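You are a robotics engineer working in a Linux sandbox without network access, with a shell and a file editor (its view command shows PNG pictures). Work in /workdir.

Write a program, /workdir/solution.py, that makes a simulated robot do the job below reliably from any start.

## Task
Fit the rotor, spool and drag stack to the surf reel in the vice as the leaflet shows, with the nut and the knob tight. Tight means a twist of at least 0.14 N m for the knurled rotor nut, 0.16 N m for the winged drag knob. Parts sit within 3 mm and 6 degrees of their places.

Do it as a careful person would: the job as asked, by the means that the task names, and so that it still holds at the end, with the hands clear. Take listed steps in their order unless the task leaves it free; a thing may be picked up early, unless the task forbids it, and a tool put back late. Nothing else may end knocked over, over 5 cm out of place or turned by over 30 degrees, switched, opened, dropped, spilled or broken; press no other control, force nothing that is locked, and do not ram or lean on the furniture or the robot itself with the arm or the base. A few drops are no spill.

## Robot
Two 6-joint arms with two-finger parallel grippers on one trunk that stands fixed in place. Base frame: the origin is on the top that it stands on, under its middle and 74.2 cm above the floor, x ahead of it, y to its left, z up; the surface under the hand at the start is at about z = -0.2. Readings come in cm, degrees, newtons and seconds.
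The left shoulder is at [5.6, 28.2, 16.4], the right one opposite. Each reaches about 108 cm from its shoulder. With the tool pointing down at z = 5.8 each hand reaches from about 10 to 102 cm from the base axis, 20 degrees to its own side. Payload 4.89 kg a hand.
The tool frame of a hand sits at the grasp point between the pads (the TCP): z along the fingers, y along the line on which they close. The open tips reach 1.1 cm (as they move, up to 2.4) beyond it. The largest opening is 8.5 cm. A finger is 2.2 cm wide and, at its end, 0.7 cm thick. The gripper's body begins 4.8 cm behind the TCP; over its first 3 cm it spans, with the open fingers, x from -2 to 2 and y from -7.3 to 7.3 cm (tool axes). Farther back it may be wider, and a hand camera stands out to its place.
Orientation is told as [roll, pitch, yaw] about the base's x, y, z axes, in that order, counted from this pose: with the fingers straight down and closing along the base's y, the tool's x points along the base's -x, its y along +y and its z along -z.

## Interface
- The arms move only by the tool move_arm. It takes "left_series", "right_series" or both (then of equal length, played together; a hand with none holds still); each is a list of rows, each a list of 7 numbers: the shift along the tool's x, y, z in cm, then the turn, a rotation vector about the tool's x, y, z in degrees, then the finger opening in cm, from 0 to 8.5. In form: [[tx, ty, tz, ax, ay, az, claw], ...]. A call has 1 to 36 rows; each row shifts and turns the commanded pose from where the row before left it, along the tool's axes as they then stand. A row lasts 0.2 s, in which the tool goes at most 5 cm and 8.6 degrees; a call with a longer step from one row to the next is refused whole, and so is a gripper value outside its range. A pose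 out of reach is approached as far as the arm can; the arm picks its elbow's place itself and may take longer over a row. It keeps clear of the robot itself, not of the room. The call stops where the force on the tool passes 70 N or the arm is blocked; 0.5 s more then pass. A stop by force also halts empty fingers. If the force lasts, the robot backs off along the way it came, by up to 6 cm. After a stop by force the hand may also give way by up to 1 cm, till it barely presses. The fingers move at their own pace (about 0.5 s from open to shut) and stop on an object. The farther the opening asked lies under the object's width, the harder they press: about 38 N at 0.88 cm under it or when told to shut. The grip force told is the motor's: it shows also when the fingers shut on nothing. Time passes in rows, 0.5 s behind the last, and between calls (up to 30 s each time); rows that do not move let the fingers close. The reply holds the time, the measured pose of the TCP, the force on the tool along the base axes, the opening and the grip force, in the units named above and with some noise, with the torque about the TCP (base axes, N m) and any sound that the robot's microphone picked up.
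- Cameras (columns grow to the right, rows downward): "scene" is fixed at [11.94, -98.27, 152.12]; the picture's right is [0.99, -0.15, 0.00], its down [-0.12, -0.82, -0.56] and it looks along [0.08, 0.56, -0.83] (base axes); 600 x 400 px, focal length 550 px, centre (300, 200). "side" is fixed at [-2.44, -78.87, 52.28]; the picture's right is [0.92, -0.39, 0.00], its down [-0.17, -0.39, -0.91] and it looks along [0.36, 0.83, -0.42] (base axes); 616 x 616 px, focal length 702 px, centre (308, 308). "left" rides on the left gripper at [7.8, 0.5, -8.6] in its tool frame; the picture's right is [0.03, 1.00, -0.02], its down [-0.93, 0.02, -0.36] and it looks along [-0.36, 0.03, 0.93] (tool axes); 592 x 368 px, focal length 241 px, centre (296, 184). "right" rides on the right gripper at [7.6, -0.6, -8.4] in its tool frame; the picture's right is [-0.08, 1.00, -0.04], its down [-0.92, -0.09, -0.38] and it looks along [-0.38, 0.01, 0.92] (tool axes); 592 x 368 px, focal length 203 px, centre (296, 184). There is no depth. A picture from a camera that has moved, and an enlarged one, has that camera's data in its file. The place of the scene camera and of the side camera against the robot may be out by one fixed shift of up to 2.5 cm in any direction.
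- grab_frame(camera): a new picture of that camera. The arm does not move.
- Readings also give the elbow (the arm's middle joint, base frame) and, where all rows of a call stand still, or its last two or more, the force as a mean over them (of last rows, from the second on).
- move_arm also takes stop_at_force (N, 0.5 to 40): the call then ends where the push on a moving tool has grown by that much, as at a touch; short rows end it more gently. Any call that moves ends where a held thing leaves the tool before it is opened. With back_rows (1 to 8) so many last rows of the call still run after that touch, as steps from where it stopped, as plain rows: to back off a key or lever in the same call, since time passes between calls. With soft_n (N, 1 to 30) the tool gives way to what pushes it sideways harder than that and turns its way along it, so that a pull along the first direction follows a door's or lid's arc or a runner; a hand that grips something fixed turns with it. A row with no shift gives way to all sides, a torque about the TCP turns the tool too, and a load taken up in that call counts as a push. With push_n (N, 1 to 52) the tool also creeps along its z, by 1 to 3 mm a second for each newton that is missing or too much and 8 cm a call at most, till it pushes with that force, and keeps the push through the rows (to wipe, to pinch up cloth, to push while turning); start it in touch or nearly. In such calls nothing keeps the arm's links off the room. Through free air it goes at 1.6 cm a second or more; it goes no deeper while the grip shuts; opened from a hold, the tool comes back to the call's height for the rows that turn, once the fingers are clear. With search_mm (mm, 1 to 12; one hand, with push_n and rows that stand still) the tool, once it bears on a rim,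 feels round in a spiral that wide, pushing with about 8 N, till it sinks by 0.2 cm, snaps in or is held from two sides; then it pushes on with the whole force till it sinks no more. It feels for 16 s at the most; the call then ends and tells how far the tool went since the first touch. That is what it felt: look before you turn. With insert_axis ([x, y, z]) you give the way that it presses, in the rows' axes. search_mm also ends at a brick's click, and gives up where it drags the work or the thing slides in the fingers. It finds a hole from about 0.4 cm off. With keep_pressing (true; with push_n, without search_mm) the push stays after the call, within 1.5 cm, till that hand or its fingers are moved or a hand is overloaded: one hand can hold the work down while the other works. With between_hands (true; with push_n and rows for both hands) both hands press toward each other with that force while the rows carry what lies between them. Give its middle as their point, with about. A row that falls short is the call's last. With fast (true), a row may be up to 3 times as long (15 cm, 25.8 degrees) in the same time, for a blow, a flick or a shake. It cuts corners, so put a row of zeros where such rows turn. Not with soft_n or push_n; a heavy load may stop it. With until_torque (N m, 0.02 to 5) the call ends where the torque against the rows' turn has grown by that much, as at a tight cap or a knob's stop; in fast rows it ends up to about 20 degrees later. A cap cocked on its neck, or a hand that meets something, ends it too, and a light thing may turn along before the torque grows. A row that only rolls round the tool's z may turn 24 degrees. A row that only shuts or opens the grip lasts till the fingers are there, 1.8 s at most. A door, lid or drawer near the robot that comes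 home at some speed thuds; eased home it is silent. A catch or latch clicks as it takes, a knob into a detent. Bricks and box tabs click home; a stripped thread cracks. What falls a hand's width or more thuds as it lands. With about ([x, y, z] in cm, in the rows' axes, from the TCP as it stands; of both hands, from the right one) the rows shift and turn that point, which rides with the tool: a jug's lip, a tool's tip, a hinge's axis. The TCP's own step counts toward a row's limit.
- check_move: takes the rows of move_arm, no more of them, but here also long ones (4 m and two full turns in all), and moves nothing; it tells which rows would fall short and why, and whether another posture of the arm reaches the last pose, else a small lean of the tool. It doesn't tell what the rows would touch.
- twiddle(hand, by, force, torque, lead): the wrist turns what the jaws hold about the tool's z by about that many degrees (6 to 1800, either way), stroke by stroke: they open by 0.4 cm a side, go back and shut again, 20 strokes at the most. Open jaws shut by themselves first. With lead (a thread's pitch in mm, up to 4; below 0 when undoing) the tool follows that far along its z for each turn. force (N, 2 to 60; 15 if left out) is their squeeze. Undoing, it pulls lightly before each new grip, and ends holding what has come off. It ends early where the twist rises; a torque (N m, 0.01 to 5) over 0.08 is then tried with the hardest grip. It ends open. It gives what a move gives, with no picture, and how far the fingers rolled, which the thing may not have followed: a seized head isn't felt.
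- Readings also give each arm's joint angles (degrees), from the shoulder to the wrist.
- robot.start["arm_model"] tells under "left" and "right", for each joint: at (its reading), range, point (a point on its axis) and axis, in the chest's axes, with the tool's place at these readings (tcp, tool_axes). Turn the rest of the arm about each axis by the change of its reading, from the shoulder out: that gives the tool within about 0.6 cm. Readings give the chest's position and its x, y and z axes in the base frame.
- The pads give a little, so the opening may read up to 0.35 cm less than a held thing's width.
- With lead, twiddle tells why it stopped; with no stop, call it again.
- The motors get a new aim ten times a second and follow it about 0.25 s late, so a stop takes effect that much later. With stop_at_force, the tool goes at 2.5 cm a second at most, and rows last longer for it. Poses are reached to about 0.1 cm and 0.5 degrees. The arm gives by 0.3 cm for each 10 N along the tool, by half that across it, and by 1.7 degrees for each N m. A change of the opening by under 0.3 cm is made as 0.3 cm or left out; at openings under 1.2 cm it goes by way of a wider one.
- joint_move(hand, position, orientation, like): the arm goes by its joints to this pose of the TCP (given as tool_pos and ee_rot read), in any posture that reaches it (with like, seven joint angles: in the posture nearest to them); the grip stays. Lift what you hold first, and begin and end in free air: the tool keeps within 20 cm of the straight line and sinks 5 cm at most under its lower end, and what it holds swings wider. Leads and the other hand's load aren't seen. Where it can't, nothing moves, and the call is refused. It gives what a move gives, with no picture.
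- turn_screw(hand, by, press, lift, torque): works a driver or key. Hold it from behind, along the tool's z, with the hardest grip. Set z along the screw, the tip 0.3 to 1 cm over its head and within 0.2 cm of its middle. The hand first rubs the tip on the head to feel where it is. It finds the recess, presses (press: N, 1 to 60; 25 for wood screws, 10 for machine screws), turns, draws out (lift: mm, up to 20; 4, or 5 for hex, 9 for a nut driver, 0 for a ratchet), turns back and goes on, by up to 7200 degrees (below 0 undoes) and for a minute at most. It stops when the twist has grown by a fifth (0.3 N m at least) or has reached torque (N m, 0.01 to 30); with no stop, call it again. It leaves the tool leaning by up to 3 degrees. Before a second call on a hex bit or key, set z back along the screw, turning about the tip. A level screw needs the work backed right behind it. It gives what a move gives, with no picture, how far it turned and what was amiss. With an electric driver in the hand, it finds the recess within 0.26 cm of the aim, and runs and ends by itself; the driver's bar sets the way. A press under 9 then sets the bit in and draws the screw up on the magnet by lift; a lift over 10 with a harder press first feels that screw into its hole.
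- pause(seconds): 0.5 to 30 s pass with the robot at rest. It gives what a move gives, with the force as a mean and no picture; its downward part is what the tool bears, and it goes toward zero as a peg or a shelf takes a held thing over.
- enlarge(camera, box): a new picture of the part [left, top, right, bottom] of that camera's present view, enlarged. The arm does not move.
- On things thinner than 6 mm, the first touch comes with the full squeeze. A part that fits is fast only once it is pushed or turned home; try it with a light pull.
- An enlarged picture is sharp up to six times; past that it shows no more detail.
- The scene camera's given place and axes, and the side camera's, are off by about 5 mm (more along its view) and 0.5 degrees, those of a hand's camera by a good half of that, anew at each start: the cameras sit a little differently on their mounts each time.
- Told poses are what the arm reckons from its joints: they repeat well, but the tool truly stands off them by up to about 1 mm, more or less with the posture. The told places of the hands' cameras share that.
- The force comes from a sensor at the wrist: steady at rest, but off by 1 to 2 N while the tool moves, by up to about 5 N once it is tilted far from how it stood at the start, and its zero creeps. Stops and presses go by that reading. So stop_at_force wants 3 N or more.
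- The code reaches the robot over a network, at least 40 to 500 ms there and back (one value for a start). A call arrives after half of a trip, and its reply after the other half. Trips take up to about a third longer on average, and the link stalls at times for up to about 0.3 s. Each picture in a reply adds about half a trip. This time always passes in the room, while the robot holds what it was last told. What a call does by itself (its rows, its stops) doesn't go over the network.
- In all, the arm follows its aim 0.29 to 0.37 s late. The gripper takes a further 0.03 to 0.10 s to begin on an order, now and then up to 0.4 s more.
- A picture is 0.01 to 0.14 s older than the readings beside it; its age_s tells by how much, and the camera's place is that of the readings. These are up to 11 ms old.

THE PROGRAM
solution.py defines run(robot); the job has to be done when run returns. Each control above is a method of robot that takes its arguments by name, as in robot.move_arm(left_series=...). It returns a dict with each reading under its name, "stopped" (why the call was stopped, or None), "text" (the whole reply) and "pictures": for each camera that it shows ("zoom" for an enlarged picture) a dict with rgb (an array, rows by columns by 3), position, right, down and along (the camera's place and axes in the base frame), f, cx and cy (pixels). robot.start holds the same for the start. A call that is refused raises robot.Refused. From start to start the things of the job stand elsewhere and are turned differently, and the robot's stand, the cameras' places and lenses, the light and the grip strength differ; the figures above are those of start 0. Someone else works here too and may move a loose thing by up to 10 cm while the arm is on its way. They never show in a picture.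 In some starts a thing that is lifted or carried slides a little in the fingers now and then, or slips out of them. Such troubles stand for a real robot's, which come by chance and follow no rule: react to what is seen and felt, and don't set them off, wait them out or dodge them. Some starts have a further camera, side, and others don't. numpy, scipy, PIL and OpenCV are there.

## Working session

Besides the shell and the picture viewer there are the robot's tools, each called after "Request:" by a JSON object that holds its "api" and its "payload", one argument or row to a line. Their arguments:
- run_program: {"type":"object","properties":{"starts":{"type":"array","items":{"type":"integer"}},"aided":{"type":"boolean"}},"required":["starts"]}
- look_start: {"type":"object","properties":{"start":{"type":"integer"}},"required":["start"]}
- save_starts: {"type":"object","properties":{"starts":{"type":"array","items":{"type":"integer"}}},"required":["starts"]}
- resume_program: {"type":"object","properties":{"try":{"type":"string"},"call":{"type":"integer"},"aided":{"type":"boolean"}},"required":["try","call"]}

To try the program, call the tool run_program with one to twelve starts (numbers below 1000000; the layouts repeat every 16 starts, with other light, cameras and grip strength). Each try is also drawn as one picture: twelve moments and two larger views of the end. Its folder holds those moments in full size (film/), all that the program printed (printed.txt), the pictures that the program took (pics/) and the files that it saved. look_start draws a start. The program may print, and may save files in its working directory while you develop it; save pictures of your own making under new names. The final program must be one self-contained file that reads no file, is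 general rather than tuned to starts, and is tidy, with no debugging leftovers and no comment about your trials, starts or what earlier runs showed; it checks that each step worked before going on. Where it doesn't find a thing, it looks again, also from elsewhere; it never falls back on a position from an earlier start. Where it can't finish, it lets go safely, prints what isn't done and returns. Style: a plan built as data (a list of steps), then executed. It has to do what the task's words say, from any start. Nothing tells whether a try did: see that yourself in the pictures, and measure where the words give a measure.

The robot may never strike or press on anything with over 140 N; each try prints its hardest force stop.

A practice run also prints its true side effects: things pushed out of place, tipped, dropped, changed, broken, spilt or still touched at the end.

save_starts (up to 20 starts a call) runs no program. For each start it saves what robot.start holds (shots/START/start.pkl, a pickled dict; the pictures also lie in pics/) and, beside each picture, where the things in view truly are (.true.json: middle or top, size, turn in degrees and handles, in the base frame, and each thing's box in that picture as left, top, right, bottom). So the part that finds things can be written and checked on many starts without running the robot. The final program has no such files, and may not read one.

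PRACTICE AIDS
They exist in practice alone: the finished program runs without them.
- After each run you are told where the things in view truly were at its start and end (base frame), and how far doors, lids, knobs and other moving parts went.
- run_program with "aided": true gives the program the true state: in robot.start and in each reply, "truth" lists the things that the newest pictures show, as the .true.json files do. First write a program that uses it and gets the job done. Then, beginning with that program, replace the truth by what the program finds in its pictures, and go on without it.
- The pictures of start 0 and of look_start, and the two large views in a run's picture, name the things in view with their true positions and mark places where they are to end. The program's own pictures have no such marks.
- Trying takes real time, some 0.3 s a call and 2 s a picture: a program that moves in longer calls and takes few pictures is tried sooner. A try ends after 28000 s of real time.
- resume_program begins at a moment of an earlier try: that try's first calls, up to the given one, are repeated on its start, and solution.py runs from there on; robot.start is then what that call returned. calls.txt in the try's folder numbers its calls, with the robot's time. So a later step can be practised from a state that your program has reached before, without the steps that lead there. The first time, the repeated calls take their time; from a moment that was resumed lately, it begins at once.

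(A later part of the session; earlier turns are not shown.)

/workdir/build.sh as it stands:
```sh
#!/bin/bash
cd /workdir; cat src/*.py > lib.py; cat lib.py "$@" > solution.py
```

Request:
{"api": "run_program", "payload": {
  "starts": [7008,7009,7010,7011,7012,7013,7014,7015,7016,7017,7018,7019]
}}

```text
start 7008: the program ran to its end; ended at 1272 s after 672 calls; force stops 1, the hardest at 70 N; side effects: none; picture: runs/067_start7008/film.png
truly, at the start (base frame, cm): pinion bearing middle [23.6, -10.8, 0.9], turned -33.0 degrees; roller clutch middle [33.2, -3.6, 0.5], turned -152.0 degrees; clutch hood middle [37.7, -36.6, 0.6], turned -1.0 degrees; surf reel rotor middle [39.2, -17.2, 3.4], turned 160.0 degrees; click wheel middle [43.8, 10.5, 0.1], turned 13.0 degrees; surf reel spool middle [25.3, -20.1, 2.6], turned -43.0 degrees; carbon drag disc middle [29.8, 13.8, 1.4], turned -92.0 degrees; steel drag disc middle [28.2, 20.2, 1.4], turned 109.0 degrees; carbon drag disc middle [35.1, 21.8, 1.4], turned -87.0 degrees; bronze drag disc middle [26.7, 26.8, 1.4], turned 98.0 degrees; carbon drag disc middle [36.6, 15.3, 1.4], turned 118.0 degrees; pressure plate middle [33.6, 28.4, 1.6], turned -63.0 degrees; knurled rotor nut middle [26.6, -4.6, 0.4], turned 18.0 degrees; winged drag knob middle [36.9, 38.9, 0.8], turned -111.0 degrees; leaflet middle [60.1, 1.0, 12.9], turned -81.0 degrees; white parts board middle [28.6, 20.4, 0.6], turned -77.0 degrees
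truly, at the end (base frame, cm): pinion bearing middle [28.8, -0.4, 8.7], turned -27.0 degrees; roller clutch middle [28.8, -0.4, 9.9], turned -85.0 degrees; clutch hood middle [28.8, -0.4, 9.6], turned -5.0 degrees; surf reel rotor middle [29.6, -0.3, 11.9], turned -83.0 degrees; click wheel middle [28.8, -0.4, 12.9], turned 5.0 degrees; surf reel spool middle [28.8, -0.4, 13.3], turned 158.0 degrees; carbon drag disc middle [28.8, -0.4, 13.7], turned -51.0 degrees; steel drag disc middle [28.8, -0.4, 13.9], turned 37.0 degrees; carbon drag disc middle [28.8, -0.4, 14.3], turned -89.0 degrees; bronze drag disc middle [28.8, -0.4, 14.2], turned -109.0 degrees; carbon drag disc middle [28.8, -0.4, 14.0], turned 109.0 degrees; pressure plate middle [28.8, -0.4, 14.7], turned 22.0 degrees; knurled rotor nut middle [28.8, -0.4, 11.8], turned 2.0 degrees; winged drag knob middle [28.8, -0.4, 16.2], turned -108.0 degrees
Done: survey the bench.
Done: measure the reel.
Done: take stock of the parts.
Done: fit the pinion bearing.
Done: fit the roller clutch.
Done: fit the clutch hood.
Done: fit the surf reel rotor.
Done: fit the knurled rotor nut.
Done: tighten the knurled rotor nut.
Done: fit the click wheel.
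Done: fit the surf reel spool.
Done: fit the carbon drag disc.
Done: fit the steel drag disc.
Done: fit the carbon drag disc.
Done: fit the bronze drag disc.
Done: fit the carbon drag disc.
Done: fit the pressure plate.
Done: fit the winged drag knob.
Done: tighten the winged drag knob.
Done: take the hands away.

start 7009: the program ran to its end; ended at 1190 s after 706 calls; force stops 0; side effects: none; picture: runs/067_start7009/film.png
truly, at the start (base frame, cm): pinion bearing middle [28.6, -11.8, 0.9], turned 169.0 degrees; roller clutch middle [23.0, -36.3, 0.5], turned 136.0 degrees; clutch hood middle [35.4, -7.0, 1.2], turned -9.0 degrees; surf reel rotor middle [23.7, 3.4, 2.6], turned -34.0 degrees; click wheel middle [13.4, -7.9, 0.1], turned 175.0 degrees; surf reel spool middle [46.2, -25.3, 2.7], turned -121.0 degrees; carbon drag disc middle [36.6, 16.6, 1.4], turned 124.0 degrees; steel drag disc middle [41.3, 25.1, 1.4], turned 79.0 degrees; carbon drag disc middle [43.3, 18.6, 1.4], turned -77.0 degrees; bronze drag disc middle [34.7, 23.1, 1.4], turned 114.0 degrees; carbon drag disc middle [32.7, 29.5, 1.4], turned -50.0 degrees; pressure plate middle [39.4, 31.5, 1.6], turned 94.0 degrees; knurled rotor nut middle [49.5, -6.9, 0.4], turned -120.0 degrees; winged drag knob middle [6.5, 21.1, 0.8], turned 138.0 degrees; leaflet middle [62.0, -0.8, 12.9], turned -84.0 degrees; white parts board middle [35.0, 23.2, 0.7], turned -73.0 degrees
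truly, at the end (base frame, cm): pinion bearing middle [31.5, 0.0, 8.7], turned 162.0 degrees; roller clutch middle [31.5, 0.0, 9.9], turned 160.0 degrees; clutch hood middle [31.5, 0.0, 9.6], turned 28.0 degrees; surf reel rotor middle [32.2, 0.1, 11.9], turned -85.0 degrees; click wheel middle [31.4, 0.0, 12.9], turned -170.0 degrees; surf reel spool middle [31.5, 0.0, 13.3], turned -122.0 degrees; carbon drag disc middle [31.5, 0.1, 13.7], turned 144.0 degrees; steel drag disc middle [31.5, 0.0, 13.9], turned 109.0 degrees; carbon drag disc middle [31.4, 0.0, 14.0], turned 8.0 degrees; bronze drag disc middle [31.5, 0.1, 14.2], turned 38.0 degrees; carbon drag disc middle [31.5, 0.0, 14.4], turned 3.0 degrees; pressure plate middle [31.5, 0.1, 14.7], turned 25.0 degrees; knurled rotor nut middle [31.5, 0.0, 11.8], turned -170.0 degrees; winged drag knob middle [31.5, 0.0, 16.3], turned 148.0 degrees
Done: survey the bench.
Done: measure the reel.
Done: take stock of the parts.
Done: fit the pinion bearing.
Done: fit the roller clutch.
Done: fit the clutch hood.
Done: fit the surf reel rotor.
Done: fit the knurled rotor nut.
Done: tighten the knurled rotor nut.
Done: fit the click wheel.
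Done: fit the surf reel spool.
Done: fit the carbon drag disc.
Done: fit the steel drag disc.
Done: fit the carbon drag disc.
Done: fit the bronze drag disc.
Done: fit the carbon drag disc.
Done: fit the pressure plate.
Done: fit the winged drag knob.
Done: tighten the winged drag knob.
Done: take the hands away.

start 7010: the program ran to its end; ended at 1429 s after 673 calls; force stops 0; side effects: none; picture: runs/067_start7010/film.png
truly, at the start (base frame, cm): pinion bearing middle [25.8, -5.8, 0.8], turned 103.0 degrees; roller clutch middle [24.9, 9.6, 0.4], turned 35.0 degrees; clutch hood middle [29.1, -25.6, 1.3], turned 103.0 degrees; surf reel rotor middle [40.7, -8.0, 3.3], turned -22.0 degrees; click wheel middle [21.7, 4.0, 0.0], turned 96.0 degrees; surf reel spool middle [7.9, -24.7, 1.8], turned -102.0 degrees; carbon drag disc middle [32.7, 16.5, 1.3], turned 96.0 degrees; steel drag disc middle [39.4, 23.4, 1.3], turned 93.0 degrees; carbon drag disc middle [32.4, 23.2, 1.3], turned -100.0 degrees; bronze drag disc middle [32.1, 29.9, 1.3], turned -94.0 degrees; carbon drag disc middle [39.7, 16.7, 1.3], turned 88.0 degrees; pressure plate middle [39.2, 30.1, 1.5], turned 109.0 degrees; knurled rotor nut middle [13.1, -7.1, 0.3], turned 125.0 degrees; winged drag knob middle [31.7, 44.0, 0.8], turned 141.0 degrees; leaflet middle [57.2, 9.9, 12.9], turned -90.0 degrees; white parts board middle [32.5, -16.5, 0.4], turned -96.0 degrees
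truly, at the end (base frame, cm): pinion bearing middle [26.6, 4.3, 8.6], turned 108.0 degrees; roller clutch middle [26.5, 4.2, 9.8], turned 32.0 degrees; clutch hood middle [26.6, 4.3, 9.5], turned 103.0 degrees; surf reel rotor middle [27.3, 4.3, 11.8], turned -87.0 degrees; click wheel middle [26.6, 4.3, 12.8], turned 131.0 degrees; surf reel spool middle [26.5, 4.3, 13.2], turned 13.0 degrees; carbon drag disc middle [26.5, 4.3, 13.7], turned 85.0 degrees; steel drag disc middle [26.6, 4.3, 13.8], turned 110.0 degrees; carbon drag disc middle [26.5, 4.2, 14.0], turned 8.0 degrees; bronze drag disc middle [26.5, 4.2, 14.1], turned -109.0 degrees; carbon drag disc middle [26.5, 4.3, 14.3], turned 37.0 degrees; pressure plate middle [26.6, 4.3, 14.7], turned 129.0 degrees; knurled rotor nut middle [26.6, 4.3, 11.7], turned 116.0 degrees; winged drag knob middle [26.6, 4.3, 16.2], turned 146.0 degrees
Done: survey the bench.
Done: measure the reel.
Done: take stock of the parts.
Done: fit the pinion bearing.
Done: fit the roller clutch.
Done: fit the clutch hood.
Done: fit the surf reel rotor.
Done: fit the knurled rotor nut.
Done: tighten the knurled rotor nut.
Done: fit the click wheel.
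Done: fit the surf reel spool.
Done: fit the carbon drag disc.
Done: fit the steel drag disc.
Done: fit the carbon drag disc.
Done: fit the bronze drag disc.
Done: fit the carbon drag disc.
Done: fit the pressure plate.
Done: fit the winged drag knob.
Done: tighten the winged drag knob.
Done: take the hands away.

start 7011: the program ran to its end; ended at 1147 s after 656 calls; force stops 0; side effects: none; picture: runs/067_start7011/film.png
truly, at the start (base frame, cm): pinion bearing middle [25.9, -11.1, 1.1], turned -91.0 degrees; roller clutch middle [40.3, -39.0, 0.3], turned -4.0 degrees; clutch hood middle [30.5, -35.4, 0.4], turned -11.0 degrees; surf reel rotor middle [15.0, -20.9, 2.4], turned 0.0 degrees; click wheel middle [47.9, 35.0, -0.1], turned 94.0 degrees; surf reel spool middle [18.8, -1.8, 1.7], turned 171.0 degrees; carbon drag disc middle [32.1, 14.3, 1.2], turned -72.0 degrees; steel drag disc middle [31.6, 20.8, 1.2], turned 86.0 degrees; carbon drag disc middle [38.5, 21.5, 1.2], turned -97.0 degrees; bronze drag disc middle [31.0, 27.6, 1.2], turned 82.0 degrees; carbon drag disc middle [39.2, 14.8, 1.2], turned 99.0 degrees; pressure plate middle [38.0, 28.2, 1.4], turned 86.0 degrees; knurled rotor nut middle [15.9, 5.3, 0.2], turned -37.0 degrees; winged drag knob middle [57.3, 24.6, 0.6], turned -77.0 degrees; leaflet middle [60.6, -8.5, 12.8], turned -80.0 degrees; white parts board middle [33.1, -19.0, 0.3], turned -91.0 degrees
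truly, at the end (base frame, cm): pinion bearing middle [31.9, -1.2, 8.5], turned -89.0 degrees; roller clutch middle [31.8, -1.2, 9.7], turned 1.0 degrees; clutch hood middle [31.8, -1.1, 9.4], turned -7.0 degrees; surf reel rotor middle [32.6, -1.2, 11.7], turned -88.0 degrees; click wheel middle [31.9, -1.2, 12.7], turned 107.0 degrees; surf reel spool middle [31.8, -1.2, 13.1], turned 58.0 degrees; carbon drag disc middle [31.9, -1.2, 13.6], turned -8.0 degrees; steel drag disc middle [31.9, -1.2, 13.7], turned 94.0 degrees; carbon drag disc middle [31.9, -1.2, 13.9], turned -110.0 degrees; bronze drag disc middle [31.9, -1.2, 14.0], turned 89.0 degrees; carbon drag disc middle [31.9, -1.2, 14.2], turned 101.0 degrees; pressure plate middle [31.9, -1.3, 14.5], turned -151.0 degrees; knurled rotor nut middle [31.8, -1.2, 11.6], turned -45.0 degrees; winged drag knob middle [31.8, -1.2, 16.1], turned -69.0 degrees
Done: survey the bench.
Done: measure the reel.
Done: take stock of the parts.
Done: fit the pinion bearing.
Done: fit the roller clutch.
Done: fit the clutch hood.
Done: fit the surf reel rotor.
Done: fit the knurled rotor nut.
Done: tighten the knurled rotor nut.
Done: fit the click wheel.
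Done: fit the surf reel spool.
Done: fit the carbon drag disc.
Done: fit the steel drag disc.
Done: fit the carbon drag disc.
Done: fit the bronze drag disc.
Done: fit the carbon drag disc.
Done: fit the pressure plate.
Done: fit the winged drag knob.
Done: tighten the winged drag knob.
Done: take the hands away.

start 7012: the program ran to its end; ended at 1201 s after 646 calls; force stops 0; side effects: none; picture: runs/067_start7012/film.png
truly, at the start (base frame, cm): pinion bearing middle [25.7, -15.7, 0.8], turned 153.0 degrees; roller clutch middle [15.1, -2.7, 0.4], turned -168.0 degrees; clutch hood middle [47.2, -26.9, 0.5], turned 70.0 degrees; surf reel rotor middle [43.7, -15.7, 2.8], turned -74.0 degrees; click wheel middle [45.3, 0.2, 0.0], turned 178.0 degrees; surf reel spool middle [30.3, -33.8, 2.5], turned 97.0 degrees; carbon drag disc middle [24.0, 14.6, 1.3], turned 74.0 degrees; steel drag disc middle [24.4, 27.9, 1.3], turned 81.0 degrees; carbon drag disc middle [31.2, 21.1, 1.3], turned -91.0 degrees; bronze drag disc middle [24.2, 21.3, 1.3], turned -93.0 degrees; carbon drag disc middle [31.0, 14.3, 1.3], turned 85.0 degrees; pressure plate middle [31.4, 27.9, 1.5], turned -82.0 degrees; knurled rotor nut middle [44.8, 5.8, 0.3], turned -128.0 degrees; winged drag knob middle [21.9, 0.7, 0.7], turned 31.0 degrees; leaflet middle [59.6, 2.8, 12.8], turned -92.0 degrees; white parts board middle [24.5, 21.3, 0.5], turned -92.0 degrees
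truly, at the end (base frame, cm): pinion bearing middle [29.7, -5.2, 8.6], turned 150.0 degrees; roller clutch middle [29.7, -5.3, 9.8], turned -174.0 degrees; clutch hood middle [29.7, -5.3, 9.5], turned 64.0 degrees; surf reel rotor middle [30.5, -5.2, 11.8], turned -93.0 degrees; click wheel middle [29.7, -5.3, 12.8], turned -158.0 degrees; surf reel spool middle [29.7, -5.2, 13.2], turned 117.0 degrees; carbon drag disc middle [29.7, -5.2, 13.9], turned 149.0 degrees; steel drag disc middle [29.7, -5.2, 13.8], turned 136.0 degrees; carbon drag disc middle [29.7, -5.2, 14.2], turned -85.0 degrees; bronze drag disc middle [29.7, -5.2, 14.1], turned -108.0 degrees; carbon drag disc middle [29.7, -5.2, 13.6], turned 11.0 degrees; pressure plate middle [29.7, -5.2, 14.6], turned -111.0 degrees; knurled rotor nut middle [29.7, -5.2, 11.7], turned -122.0 degrees; winged drag knob middle [29.7, -5.2, 16.1], turned 32.0 degrees
Done: survey the bench.
Done: measure the reel.
Done: take stock of the parts.
Done: fit the pinion bearing.
Done: fit the roller clutch.
Done: fit the clutch hood.
Done: fit the surf reel rotor.
Done: fit the knurled rotor nut.
Done: tighten the knurled rotor nut.
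Done: fit the click wheel.
Done: fit the surf reel spool.
Done: fit the carbon drag disc.
Done: fit the steel drag disc.
Done: fit the carbon drag disc.
Done: fit the bronze drag disc.
Done: fit the carbon drag disc.
Done: fit the pressure plate.
Done: fit the winged drag knob.
Done: tighten the winged drag knob.
Done: take the hands away.

start 7013: the program ran to its end; ended at 1529 s after 750 calls; force stops 0; side effects: none; picture: runs/067_start7013/film.png
truly, at the start (base frame, cm): pinion bearing middle [22.6, 14.8, 1.4], turned -94.0 degrees; roller clutch middle [44.5, -9.4, 0.6], turned 143.0 degrees; clutch hood middle [38.8, -0.9, 1.5], turned 151.0 degrees; surf reel rotor middle [9.4, 20.8, 2.7], turned 60.0 degrees; click wheel middle [15.0, 30.9, 0.2], turned -125.0 degrees; surf reel spool middle [28.5, -1.5, 2.8], turned -120.0 degrees; carbon drag disc middle [39.0, 41.7, 1.5], turned -83.0 degrees; steel drag disc middle [37.7, 48.3, 1.5], turned 96.0 degrees; carbon drag disc middle [30.9, 46.9, 1.5], turned -79.0 degrees; bronze drag disc middle [32.0, 40.4, 1.5], turned -60.0 degrees; carbon drag disc middle [29.6, 53.5, 1.5], turned 92.0 degrees; pressure plate middle [36.4, 54.9, 1.7], turned 106.0 degrees; knurled rotor nut middle [29.0, 60.9, 0.5], turned 129.0 degrees; winged drag knob middle [21.7, 23.7, 1.0], turned 164.0 degrees; white parts board middle [29.4, 6.5, 0.6], turned -94.0 degrees; leaflet middle [54.3, 24.0, 13.1], turned -91.0 degrees
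truly, at the end (base frame, cm): pinion bearing middle [27.9, 25.3, 8.8], turned -92.0 degrees; roller clutch middle [27.8, 25.3, 10.0], turned 154.0 degrees; clutch hood middle [27.9, 25.3, 9.7], turned 145.0 degrees; surf reel rotor middle [28.6, 25.3, 12.0], turned -92.0 degrees; click wheel middle [27.8, 25.3, 13.0], turned -107.0 degrees; surf reel spool middle [27.9, 25.3, 13.4], turned -158.0 degrees; carbon drag disc middle [27.8, 25.3, 14.5], turned -88.0 degrees; steel drag disc middle [27.8, 25.3, 14.0], turned 46.0 degrees; carbon drag disc middle [27.8, 25.3, 13.9], turned -20.0 degrees; bronze drag disc middle [27.9, 25.2, 14.3], turned -55.0 degrees; carbon drag disc middle [27.9, 25.3, 14.2], turned 153.0 degrees; pressure plate middle [27.8, 25.3, 14.9], turned -179.0 degrees; knurled rotor nut middle [27.8, 25.3, 11.9], turned 36.0 degrees; winged drag knob middle [27.8, 25.3, 16.4], turned -161.0 degrees
Done: survey the bench.
Done: measure the reel.
Done: take stock of the parts.
Done: fit the pinion bearing.
Done: fit the roller clutch.
Done: fit the clutch hood.
Looking again: the surf reel rotor has been moved.
Done: fit the surf reel rotor.
Done: fit the knurled rotor nut.
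Done: tighten the knurled rotor nut.
Done: fit the click wheel.
Done: fit the surf reel spool.
Done: fit the carbon drag disc.
Done: fit the steel drag disc.
Done: fit the carbon drag disc.
Done: fit the bronze drag disc.
Done: fit the carbon drag disc.
Done: fit the pressure plate.
Done: fit the winged drag knob.
Done: tighten the winged drag knob.
Done: take the hands away.

start 7014: the program ran to its end; ended at 1545 s after 703 calls; force stops 0; side effects: none; picture: runs/067_start7014/film.png
truly, at the start (base frame, cm): pinion bearing middle [26.6, -20.2, 1.2], turned -73.0 degrees; roller clutch middle [15.0, -27.5, 0.4], turned 71.0 degrees; clutch hood middle [24.3, -2.1, 0.5], turned -133.0 degrees; surf reel rotor middle [39.8, -13.4, 3.3], turned 110.0 degrees; click wheel middle [35.4, 8.0, 0.0], turned 60.0 degrees; surf reel spool middle [48.1, -23.3, 2.2], turned 41.0 degrees; carbon drag disc middle [24.3, 13.2, 1.3], turned -103.0 degrees; steel drag disc middle [30.6, 20.6, 1.3], turned -66.0 degrees; carbon drag disc middle [23.6, 20.0, 1.3], turned -83.0 degrees; bronze drag disc middle [31.2, 14.0, 1.3], turned -87.0 degrees; carbon drag disc middle [23.0, 26.6, 1.3], turned -73.0 degrees; pressure plate middle [30.0, 27.3, 1.5], turned 112.0 degrees; knurled rotor nut middle [25.1, 33.0, 0.3], turned 167.0 degrees; winged drag knob middle [8.9, 20.3, 0.8], turned -143.0 degrees; leaflet middle [57.3, 7.2, 12.9], turned -83.0 degrees; white parts board middle [35.9, -25.6, 0.4], turned -73.0 degrees
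truly, at the end (base frame, cm): pinion bearing middle [29.0, -2.3, 8.6], turned -80.0 degrees; roller clutch middle [29.0, -2.4, 9.8], turned 84.0 degrees; clutch hood middle [29.0, -2.4, 9.5], turned -146.0 degrees; surf reel rotor middle [29.7, -2.2, 11.8], turned -80.0 degrees; click wheel middle [29.0, -2.3, 12.8], turned 64.0 degrees; surf reel spool middle [29.0, -2.3, 13.2], turned -38.0 degrees; carbon drag disc middle [29.0, -2.3, 14.0], turned -46.0 degrees; steel drag disc middle [29.0, -2.3, 13.8], turned -13.0 degrees; carbon drag disc middle [29.0, -2.3, 14.3], turned -95.0 degrees; bronze drag disc middle [29.0, -2.4, 14.1], turned -99.0 degrees; carbon drag disc middle [29.0, -2.3, 13.7], turned -50.0 degrees; pressure plate middle [29.0, -2.3, 14.7], turned 147.0 degrees; knurled rotor nut middle [29.0, -2.3, 11.7], turned 136.0 degrees; winged drag knob middle [29.0, -2.3, 16.2], turned -136.0 degrees
Done: survey the bench.
Done: measure the reel.
Done: take stock of the parts.
Done: fit the pinion bearing.
Done: fit the roller clutch.
Done: fit the clutch hood.
Done: fit the surf reel rotor.
Done: fit the knurled rotor nut.
Done: tighten the knurled rotor nut.
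Done: fit the click wheel.
Done: fit the surf reel spool.
Done: fit the carbon drag disc.
Done: fit the steel drag disc.
Done: fit the carbon drag disc.
Done: fit the bronze drag disc.
Done: fit the carbon drag disc.
Done: fit the pressure plate.
Done: fit the winged drag knob.
Done: tighten the winged drag knob.
Done: take the hands away.

start 7015: the program ran to its end; ended at 1260 s after 673 calls; force stops 0; side effects: none; picture: runs/067_start7015/film.png
truly, at the start (base frame, cm): pinion bearing middle [17.1, -9.9, 1.0], turned -104.0 degrees; roller clutch middle [22.8, -27.7, 1.0], turned 163.0 degrees; clutch hood middle [21.9, -23.3, 1.1], turned 68.0 degrees; surf reel rotor middle [34.6, -18.5, 2.9], turned 36.0 degrees; click wheel middle [10.8, 1.8, -0.2], turned 41.0 degrees; surf reel spool middle [22.8, -16.2, 2.4], turned 134.0 degrees; carbon drag disc middle [38.1, 12.9, 1.1], turned 103.0 degrees; steel drag disc middle [29.1, 25.0, 1.1], turned 89.0 degrees; carbon drag disc middle [31.3, 11.7, 1.1], turned 88.0 degrees; bronze drag disc middle [37.0, 19.5, 1.1], turned -54.0 degrees; carbon drag disc middle [30.2, 18.4, 1.1], turned 120.0 degrees; pressure plate middle [36.0, 26.0, 1.3], turned -90.0 degrees; knurled rotor nut middle [23.4, 9.2, 0.9], turned 84.0 degrees; winged drag knob middle [3.1, 10.4, 0.6], turned 166.0 degrees; leaflet middle [55.1, -2.3, 12.7], turned -82.0 degrees; white parts board middle [30.5, 18.4, 0.4], turned -81.0 degrees
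truly, at the end (base frame, cm): pinion bearing middle [25.1, -4.4, 8.4], turned -100.0 degrees; roller clutch middle [25.2, -4.4, 9.6], turned 157.0 degrees; clutch hood middle [25.2, -4.5, 9.3], turned 53.0 degrees; surf reel rotor middle [26.0, -4.4, 11.6], turned -86.0 degrees; click wheel middle [25.1, -4.5, 12.6], turned 50.0 degrees; surf reel spool middle [25.2, -4.5, 13.0], turned 173.0 degrees; carbon drag disc middle [25.2, -4.5, 14.1], turned 121.0 degrees; steel drag disc middle [25.1, -4.4, 13.6], turned 131.0 degrees; carbon drag disc middle [25.2, -4.4, 13.8], turned 76.0 degrees; bronze drag disc middle [25.1, -4.4, 13.9], turned -48.0 degrees; carbon drag disc middle [25.2, -4.4, 13.5], turned 95.0 degrees; pressure plate middle [25.1, -4.5, 14.5], turned -9.0 degrees; knurled rotor nut middle [25.1, -4.4, 11.5], turned 77.0 degrees; winged drag knob middle [25.1, -4.4, 16.0], turned 176.0 degrees
Done: survey the bench.
Done: measure the reel.
Done: take stock of the parts.
Done: fit the pinion bearing.
Done: fit the roller clutch.
Done: fit the clutch hood.
Done: fit the surf reel rotor.
Done: fit the knurled rotor nut.
Done: tighten the knurled rotor nut.
Done: fit the click wheel.
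Done: fit the surf reel spool.
Done: fit the carbon drag disc.
Done: fit the steel drag disc.
Done: fit the carbon drag disc.
Done: fit the bronze drag disc.
Done: fit the carbon drag disc.
Done: fit the pressure plate.
Done: fit the winged drag knob.
Done: tighten the winged drag knob.
Done: take the hands away.

start 7016: the program ran to its end; ended at 1502 s after 744 calls; force stops 0; side effects: none; picture: runs/067_start7016/film.png
truly, at the start (base frame, cm): pinion bearing middle [33.7, -6.4, 0.7], turned 53.0 degrees; roller clutch middle [13.9, -0.7, 0.3], turned 101.0 degrees; clutch hood middle [39.0, -7.2, 1.3], turned -157.0 degrees; surf reel rotor middle [16.8, -19.3, 2.5], turned -152.0 degrees; click wheel middle [35.8, 7.4, 0.5], turned -15.0 degrees; surf reel spool middle [29.4, -26.8, 2.2], turned 14.0 degrees; carbon drag disc middle [30.2, 13.8, 1.2], turned -65.0 degrees; steel drag disc middle [29.5, 20.4, 1.2], turned -62.0 degrees; carbon drag disc middle [37.1, 14.5, 1.2], turned 103.0 degrees; bronze drag disc middle [36.6, 21.1, 1.2], turned -81.0 degrees; carbon drag disc middle [28.9, 27.2, 1.2], turned -90.0 degrees; pressure plate middle [35.8, 27.8, 1.4], turned -110.0 degrees; knurled rotor nut middle [24.2, 0.5, 0.2], turned -137.0 degrees; winged drag knob middle [22.3, 41.0, 0.7], turned -124.0 degrees; leaflet middle [60.3, 3.5, 12.8], turned -77.0 degrees; white parts board middle [39.2, -15.7, 0.3], turned -93.0 degrees
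truly, at the end (base frame, cm): pinion bearing middle [28.9, 0.9, 8.5], turned 56.0 degrees; roller clutch middle [28.9, 0.8, 9.7], turned 107.0 degrees; clutch hood middle [29.0, 0.8, 9.5], turned -143.0 degrees; surf reel rotor middle [29.7, 1.0, 11.7], turned -80.0 degrees; click wheel middle [28.9, 0.8, 12.7], turned -144.0 degrees; surf reel spool middle [28.9, 0.8, 13.2], turned 153.0 degrees; carbon drag disc middle [28.9, 0.8, 13.6], turned -54.0 degrees; steel drag disc middle [28.9, 0.8, 13.8], turned -37.0 degrees; carbon drag disc middle [28.9, 0.8, 13.9], turned 102.0 degrees; bronze drag disc middle [29.0, 0.9, 14.1], turned -174.0 degrees; carbon drag disc middle [28.9, 0.8, 14.2], turned -108.0 degrees; pressure plate middle [28.9, 0.8, 14.6], turned -128.0 degrees; knurled rotor nut middle [28.9, 0.8, 11.6], turned -150.0 degrees; winged drag knob middle [28.9, 0.8, 16.1], turned -133.0 degrees
Done: survey the bench.
Done: measure the reel.
Done: take stock of the parts.
Done: fit the pinion bearing.
Done: fit the roller clutch.
Done: fit the clutch hood.
Done: fit the surf reel rotor.
Looking again: a part slipped out of the fingers.
Done: fit the knurled rotor nut.
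Done: tighten the knurled rotor nut.
Done: fit the click wheel.
Done: fit the surf reel spool.
Done: fit the carbon drag disc.
Done: fit the steel drag disc.
Done: fit the carbon drag disc.
Done: fit the bronze drag disc.
Done: fit the carbon drag disc.
Done: fit the pressure plate.
Done: fit the winged drag knob.
Done: tighten the winged drag knob.
Done: take the hands away.

start 7017: the program ran to its end; ended at 1386 s after 673 calls; force stops 0; side effects: none; picture: runs/067_start7017/film.png
truly, at the start (base frame, cm): pinion bearing middle [28.2, 18.9, 1.0], turned -105.0 degrees; roller clutch middle [28.4, 37.2, 0.2], turned -178.0 degrees; clutch hood middle [14.5, 11.6, 0.3], turned 117.0 degrees; surf reel rotor middle [39.0, 5.2, 3.1], turned -175.0 degrees; click wheel middle [39.2, 43.1, -0.2], turned -90.0 degrees; surf reel spool middle [44.0, -3.3, 1.5], turned 157.0 degrees; carbon drag disc middle [40.2, 49.5, 1.1], turned -94.0 degrees; steel drag disc middle [47.0, 47.8, 1.1], turned 71.0 degrees; carbon drag disc middle [41.7, 56.0, 1.1], turned -97.0 degrees; bronze drag disc middle [48.6, 54.3, 1.1], turned 91.0 degrees; carbon drag disc middle [43.4, 62.4, 1.1], turned -99.0 degrees; pressure plate middle [50.2, 60.8, 1.3], turned 78.0 degrees; knurled rotor nut middle [16.0, 32.1, 0.1], turned -101.0 degrees; winged drag knob middle [12.7, 62.9, 0.5], turned -177.0 degrees; white parts board middle [42.1, 55.9, 0.3], turned -104.0 degrees; white parts board middle [33.2, 9.4, 0.2], turned -105.0 degrees
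truly, at the end (base frame, cm): pinion bearing middle [34.8, 34.0, 8.4], turned -105.0 degrees; roller clutch middle [34.8, 34.0, 9.6], turned -171.0 degrees; clutch hood middle [34.8, 34.0, 9.3], turned 109.0 degrees; surf reel rotor middle [35.5, 33.8, 11.6], turned -97.0 degrees; click wheel middle [34.8, 33.9, 12.6], turned -59.0 degrees; surf reel spool middle [34.8, 34.0, 13.0], turned 65.0 degrees; carbon drag disc middle [34.8, 34.0, 13.7], turned -83.0 degrees; steel drag disc middle [34.8, 34.0, 13.6], turned 57.0 degrees; carbon drag disc middle [34.8, 34.0, 13.4], turned -118.0 degrees; bronze drag disc middle [34.8, 34.0, 13.9], turned 75.0 degrees; carbon drag disc middle [34.8, 34.0, 14.0], turned -110.0 degrees; pressure plate middle [34.7, 33.9, 14.4], turned 76.0 degrees; knurled rotor nut middle [34.8, 34.0, 11.5], turned 31.0 degrees; winged drag knob middle [34.8, 34.0, 15.9], turned 178.0 degrees
Done: survey the bench.
Done: measure the reel.
Done: take stock of the parts.
Done: fit the pinion bearing.
Done: fit the roller clutch.
Done: fit the clutch hood.
Done: fit the surf reel rotor.
Done: fit the knurled rotor nut.
Done: tighten the knurled rotor nut.
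Done: fit the click wheel.
Done: fit the surf reel spool.
Done: fit the carbon drag disc.
Done: fit the steel drag disc.
Done: fit the carbon drag disc.
Done: fit the bronze drag disc.
Done: fit the carbon drag disc.
Done: fit the pressure plate.
Done: fit the winged drag knob.
Done: tighten the winged drag knob.
Done: take the hands away.

start 7018: the program ran to its end; ended at 1407 s after 706 calls; force stops 0; side effects: none; picture: runs/067_start7018/film.png
truly, at the start (base frame, cm): pinion bearing middle [18.2, 57.1, 1.2], turned 178.0 degrees; roller clutch middle [17.0, 70.4, 0.8], turned 17.0 degrees; clutch hood middle [1.7, 55.2, 0.9], turned -29.0 degrees; surf reel rotor middle [4.6, 82.8, 2.9], turned -131.0 degrees; click wheel middle [30.6, 82.7, 0.4], turned -83.0 degrees; surf reel spool middle [36.9, 49.4, 2.9], turned 96.0 degrees; carbon drag disc middle [21.6, 105.5, 1.6], turned 107.0 degrees; steel drag disc middle [23.6, 92.3, 1.6], turned 80.0 degrees; carbon drag disc middle [30.5, 93.3, 1.6], turned 93.0 degrees; bronze drag disc middle [22.6, 98.9, 1.6], turned -76.0 degrees; carbon drag disc middle [29.6, 99.9, 1.6], turned 121.0 degrees; pressure plate middle [28.5, 106.6, 1.9], turned 89.0 degrees; knurled rotor nut middle [10.0, 71.1, 0.7], turned 109.0 degrees; winged drag knob middle [6.7, 93.8, 1.1], turned -92.0 degrees; white parts board middle [22.9, 99.0, 0.9], turned -81.0 degrees; leaflet middle [54.2, 9.9, 13.2], turned -86.0 degrees
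truly, at the end (base frame, cm): pinion bearing middle [22.1, 74.8, 9.0], turned -160.0 degrees; roller clutch middle [22.1, 74.8, 10.1], turned 13.0 degrees; clutch hood middle [22.2, 74.8, 9.9], turned -25.0 degrees; surf reel rotor middle [22.9, 74.8, 12.2], turned -89.0 degrees; click wheel middle [22.1, 74.8, 13.2], turned -76.0 degrees; surf reel spool middle [22.1, 74.8, 13.6], turned 110.0 degrees; carbon drag disc middle [22.1, 74.7, 14.3], turned 80.0 degrees; steel drag disc middle [22.1, 74.8, 14.2], turned 100.0 degrees; carbon drag disc middle [22.1, 74.8, 14.0], turned 67.0 degrees; bronze drag disc middle [22.1, 74.8, 14.5], turned -84.0 degrees; carbon drag disc middle [22.1, 74.8, 14.6], turned 103.0 degrees; pressure plate middle [22.1, 74.8, 15.0], turned 22.0 degrees; knurled rotor nut middle [22.1, 74.8, 12.1], turned 73.0 degrees; winged drag knob middle [22.1, 74.8, 16.5], turned -66.0 degrees
Done: survey the bench.
Done: measure the reel.
Done: take stock of the parts.
Done: fit the pinion bearing.
Done: fit the roller clutch.
Done: fit the clutch hood.
Done: fit the surf reel rotor.
Done: fit the knurled rotor nut.
Done: tighten the knurled rotor nut.
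Done: fit the click wheel.
Done: fit the surf reel spool.
Done: fit the carbon drag disc.
Done: fit the steel drag disc.
Done: fit the carbon drag disc.
Done: fit the bronze drag disc.
Done: fit the carbon drag disc.
Done: fit the pressure plate.
Done: fit the winged drag knob.
Done: tighten the winged drag knob.
Done: take the hands away.

start 7019: the program ran to its end; ended at 1410 s after 745 calls; force stops 0; side effects: none; picture: runs/067_start7019/film.png
truly, at the start (base frame, cm): pinion bearing middle [28.0, -7.7, 1.0], turned -38.0 degrees; roller clutch middle [30.3, -36.4, 0.6], turned -83.0 degrees; clutch hood middle [11.5, -9.2, 0.7], turned -93.0 degrees; surf reel rotor middle [19.3, 0.3, 2.7], turned -28.0 degrees; click wheel middle [7.8, -1.8, 0.2], turned -102.0 degrees; surf reel spool middle [37.6, -28.0, 2.7], turned 74.0 degrees; carbon drag disc middle [32.4, 12.2, 1.4], turned 85.0 degrees; steel drag disc middle [32.2, 25.7, 1.4], turned 88.0 degrees; carbon drag disc middle [32.3, 19.0, 1.4], turned -105.0 degrees; bronze drag disc middle [39.3, 19.1, 1.4], turned 88.0 degrees; carbon drag disc middle [39.4, 12.4, 1.4], turned 96.0 degrees; pressure plate middle [39.2, 25.8, 1.7], turned 78.0 degrees; knurled rotor nut middle [18.6, 18.4, 0.5], turned 167.0 degrees; winged drag knob middle [43.1, 35.1, 0.9], turned -39.0 degrees; leaflet middle [56.7, -6.2, 13.0], turned -94.0 degrees; white parts board middle [32.6, 19.0, 0.7], turned -89.0 degrees
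truly, at the end (base frame, cm): pinion bearing middle [29.6, -1.6, 8.8], turned -40.0 degrees; roller clutch middle [29.6, -1.6, 9.9], turned -66.0 degrees; clutch hood middle [29.6, -1.6, 9.7], turned -84.0 degrees; surf reel rotor middle [30.3, -1.7, 12.0], turned -94.0 degrees; click wheel middle [29.6, -1.6, 13.0], turned -88.0 degrees; surf reel spool middle [29.6, -1.6, 13.4], turned 121.0 degrees; carbon drag disc middle [29.6, -1.6, 13.8], turned 141.0 degrees; steel drag disc middle [29.6, -1.7, 14.0], turned 145.0 degrees; carbon drag disc middle [29.5, -1.7, 14.4], turned -121.0 degrees; bronze drag disc middle [29.6, -1.6, 14.3], turned -48.0 degrees; carbon drag disc middle [29.6, -1.6, 14.1], turned -161.0 degrees; pressure plate middle [29.6, -1.6, 14.8], turned 160.0 degrees; knurled rotor nut middle [29.6, -1.6, 11.9], turned -133.0 degrees; winged drag knob middle [29.6, -1.6, 16.3], turned -17.0 degrees
Done: survey the bench.
Done: measure the reel.
Done: take stock of the parts.
Done: fit the pinion bearing.
Done: fit the roller clutch.
Done: fit the clutch hood.
Done: fit the surf reel rotor.
Done: fit the knurled rotor nut.
Done: tighten the knurled rotor nut.
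Looking again: the click wheel has been moved.
Looking again: the click wheel has been moved.
Done: fit the click wheel.
Done: fit the surf reel spool.
Done: fit the carbon drag disc.
Done: fit the steel drag disc.
Done: fit the carbon drag disc.
Done: fit the bronze drag disc.
Done: fit the carbon drag disc.
Done: fit the pressure plate.
Done: fit the winged drag knob.
Done: tighten the winged drag knob.
Done: take the hands away.
```

```bash
cd /workdir; grep -v -E "^[0-9]+ [0-9.]+ s (move_arm|enlarge|grab_frame|pause)$" runs/067_start7008/calls.txt | cut -c1-200 | head -40; ls runs/067_start7008 runs/067_start7008/film; ls runs/067_start7008/pics | wc -l
```

```text
runs/067_start7008:
calls.txt
film
film.png
pics
printed.txt
solution.py

runs/067_start7008/film:
00_0s.png
01_48s.png
02_86s.png
03_144s.png
04_220s.png
05_307s.png
06_430s.png
07_595s.png
08_820s.png
09_966s.png
10_1129s.png
11_1272s.png
206
```

View /workdir/runs/067_start7008/film.png

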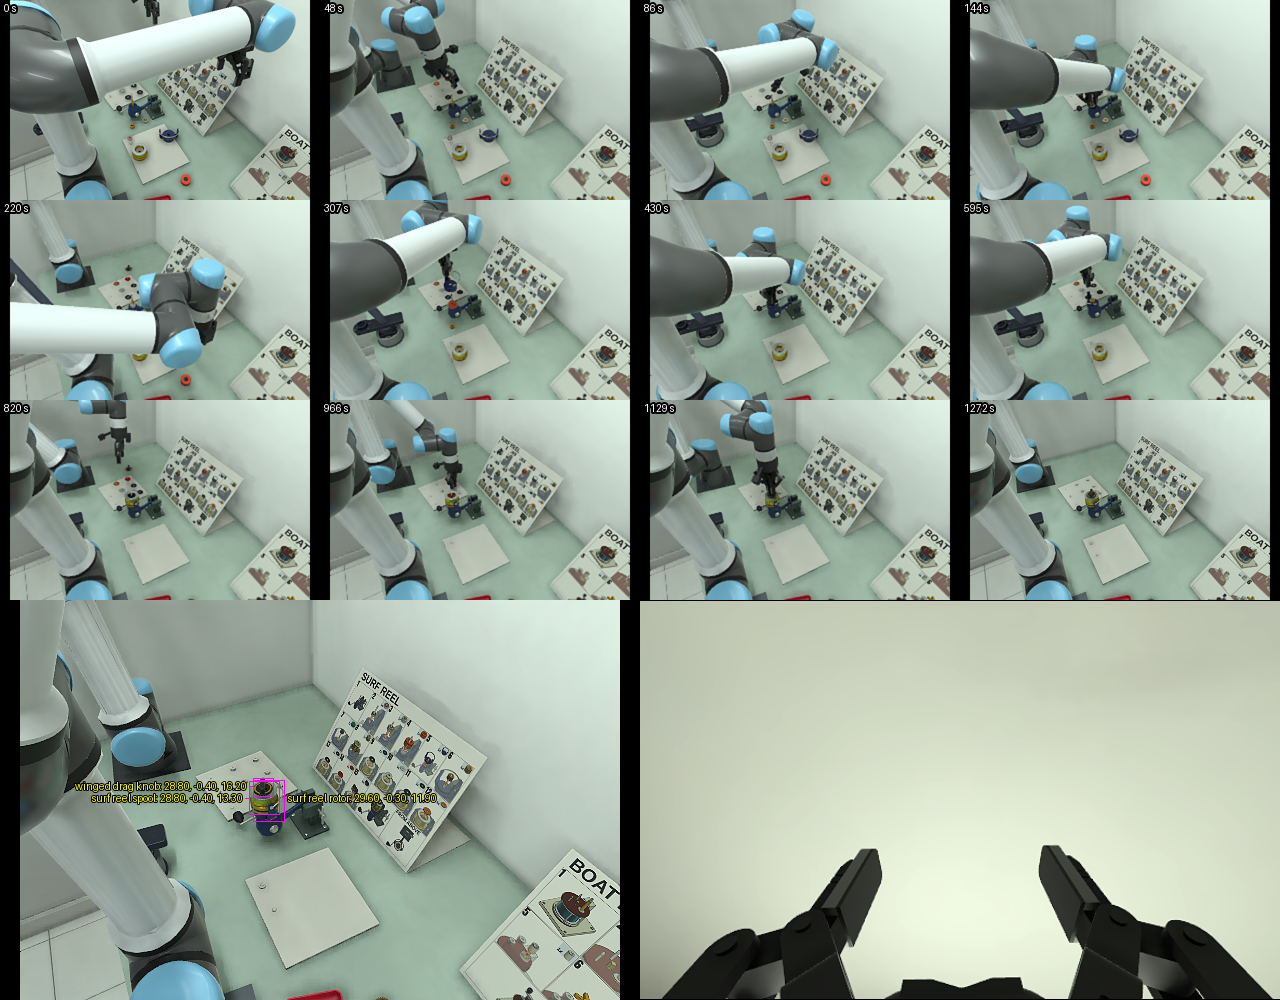

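```bash
cd /workdir && ./build.sh x_trace.py
```

```text
(no output)
```

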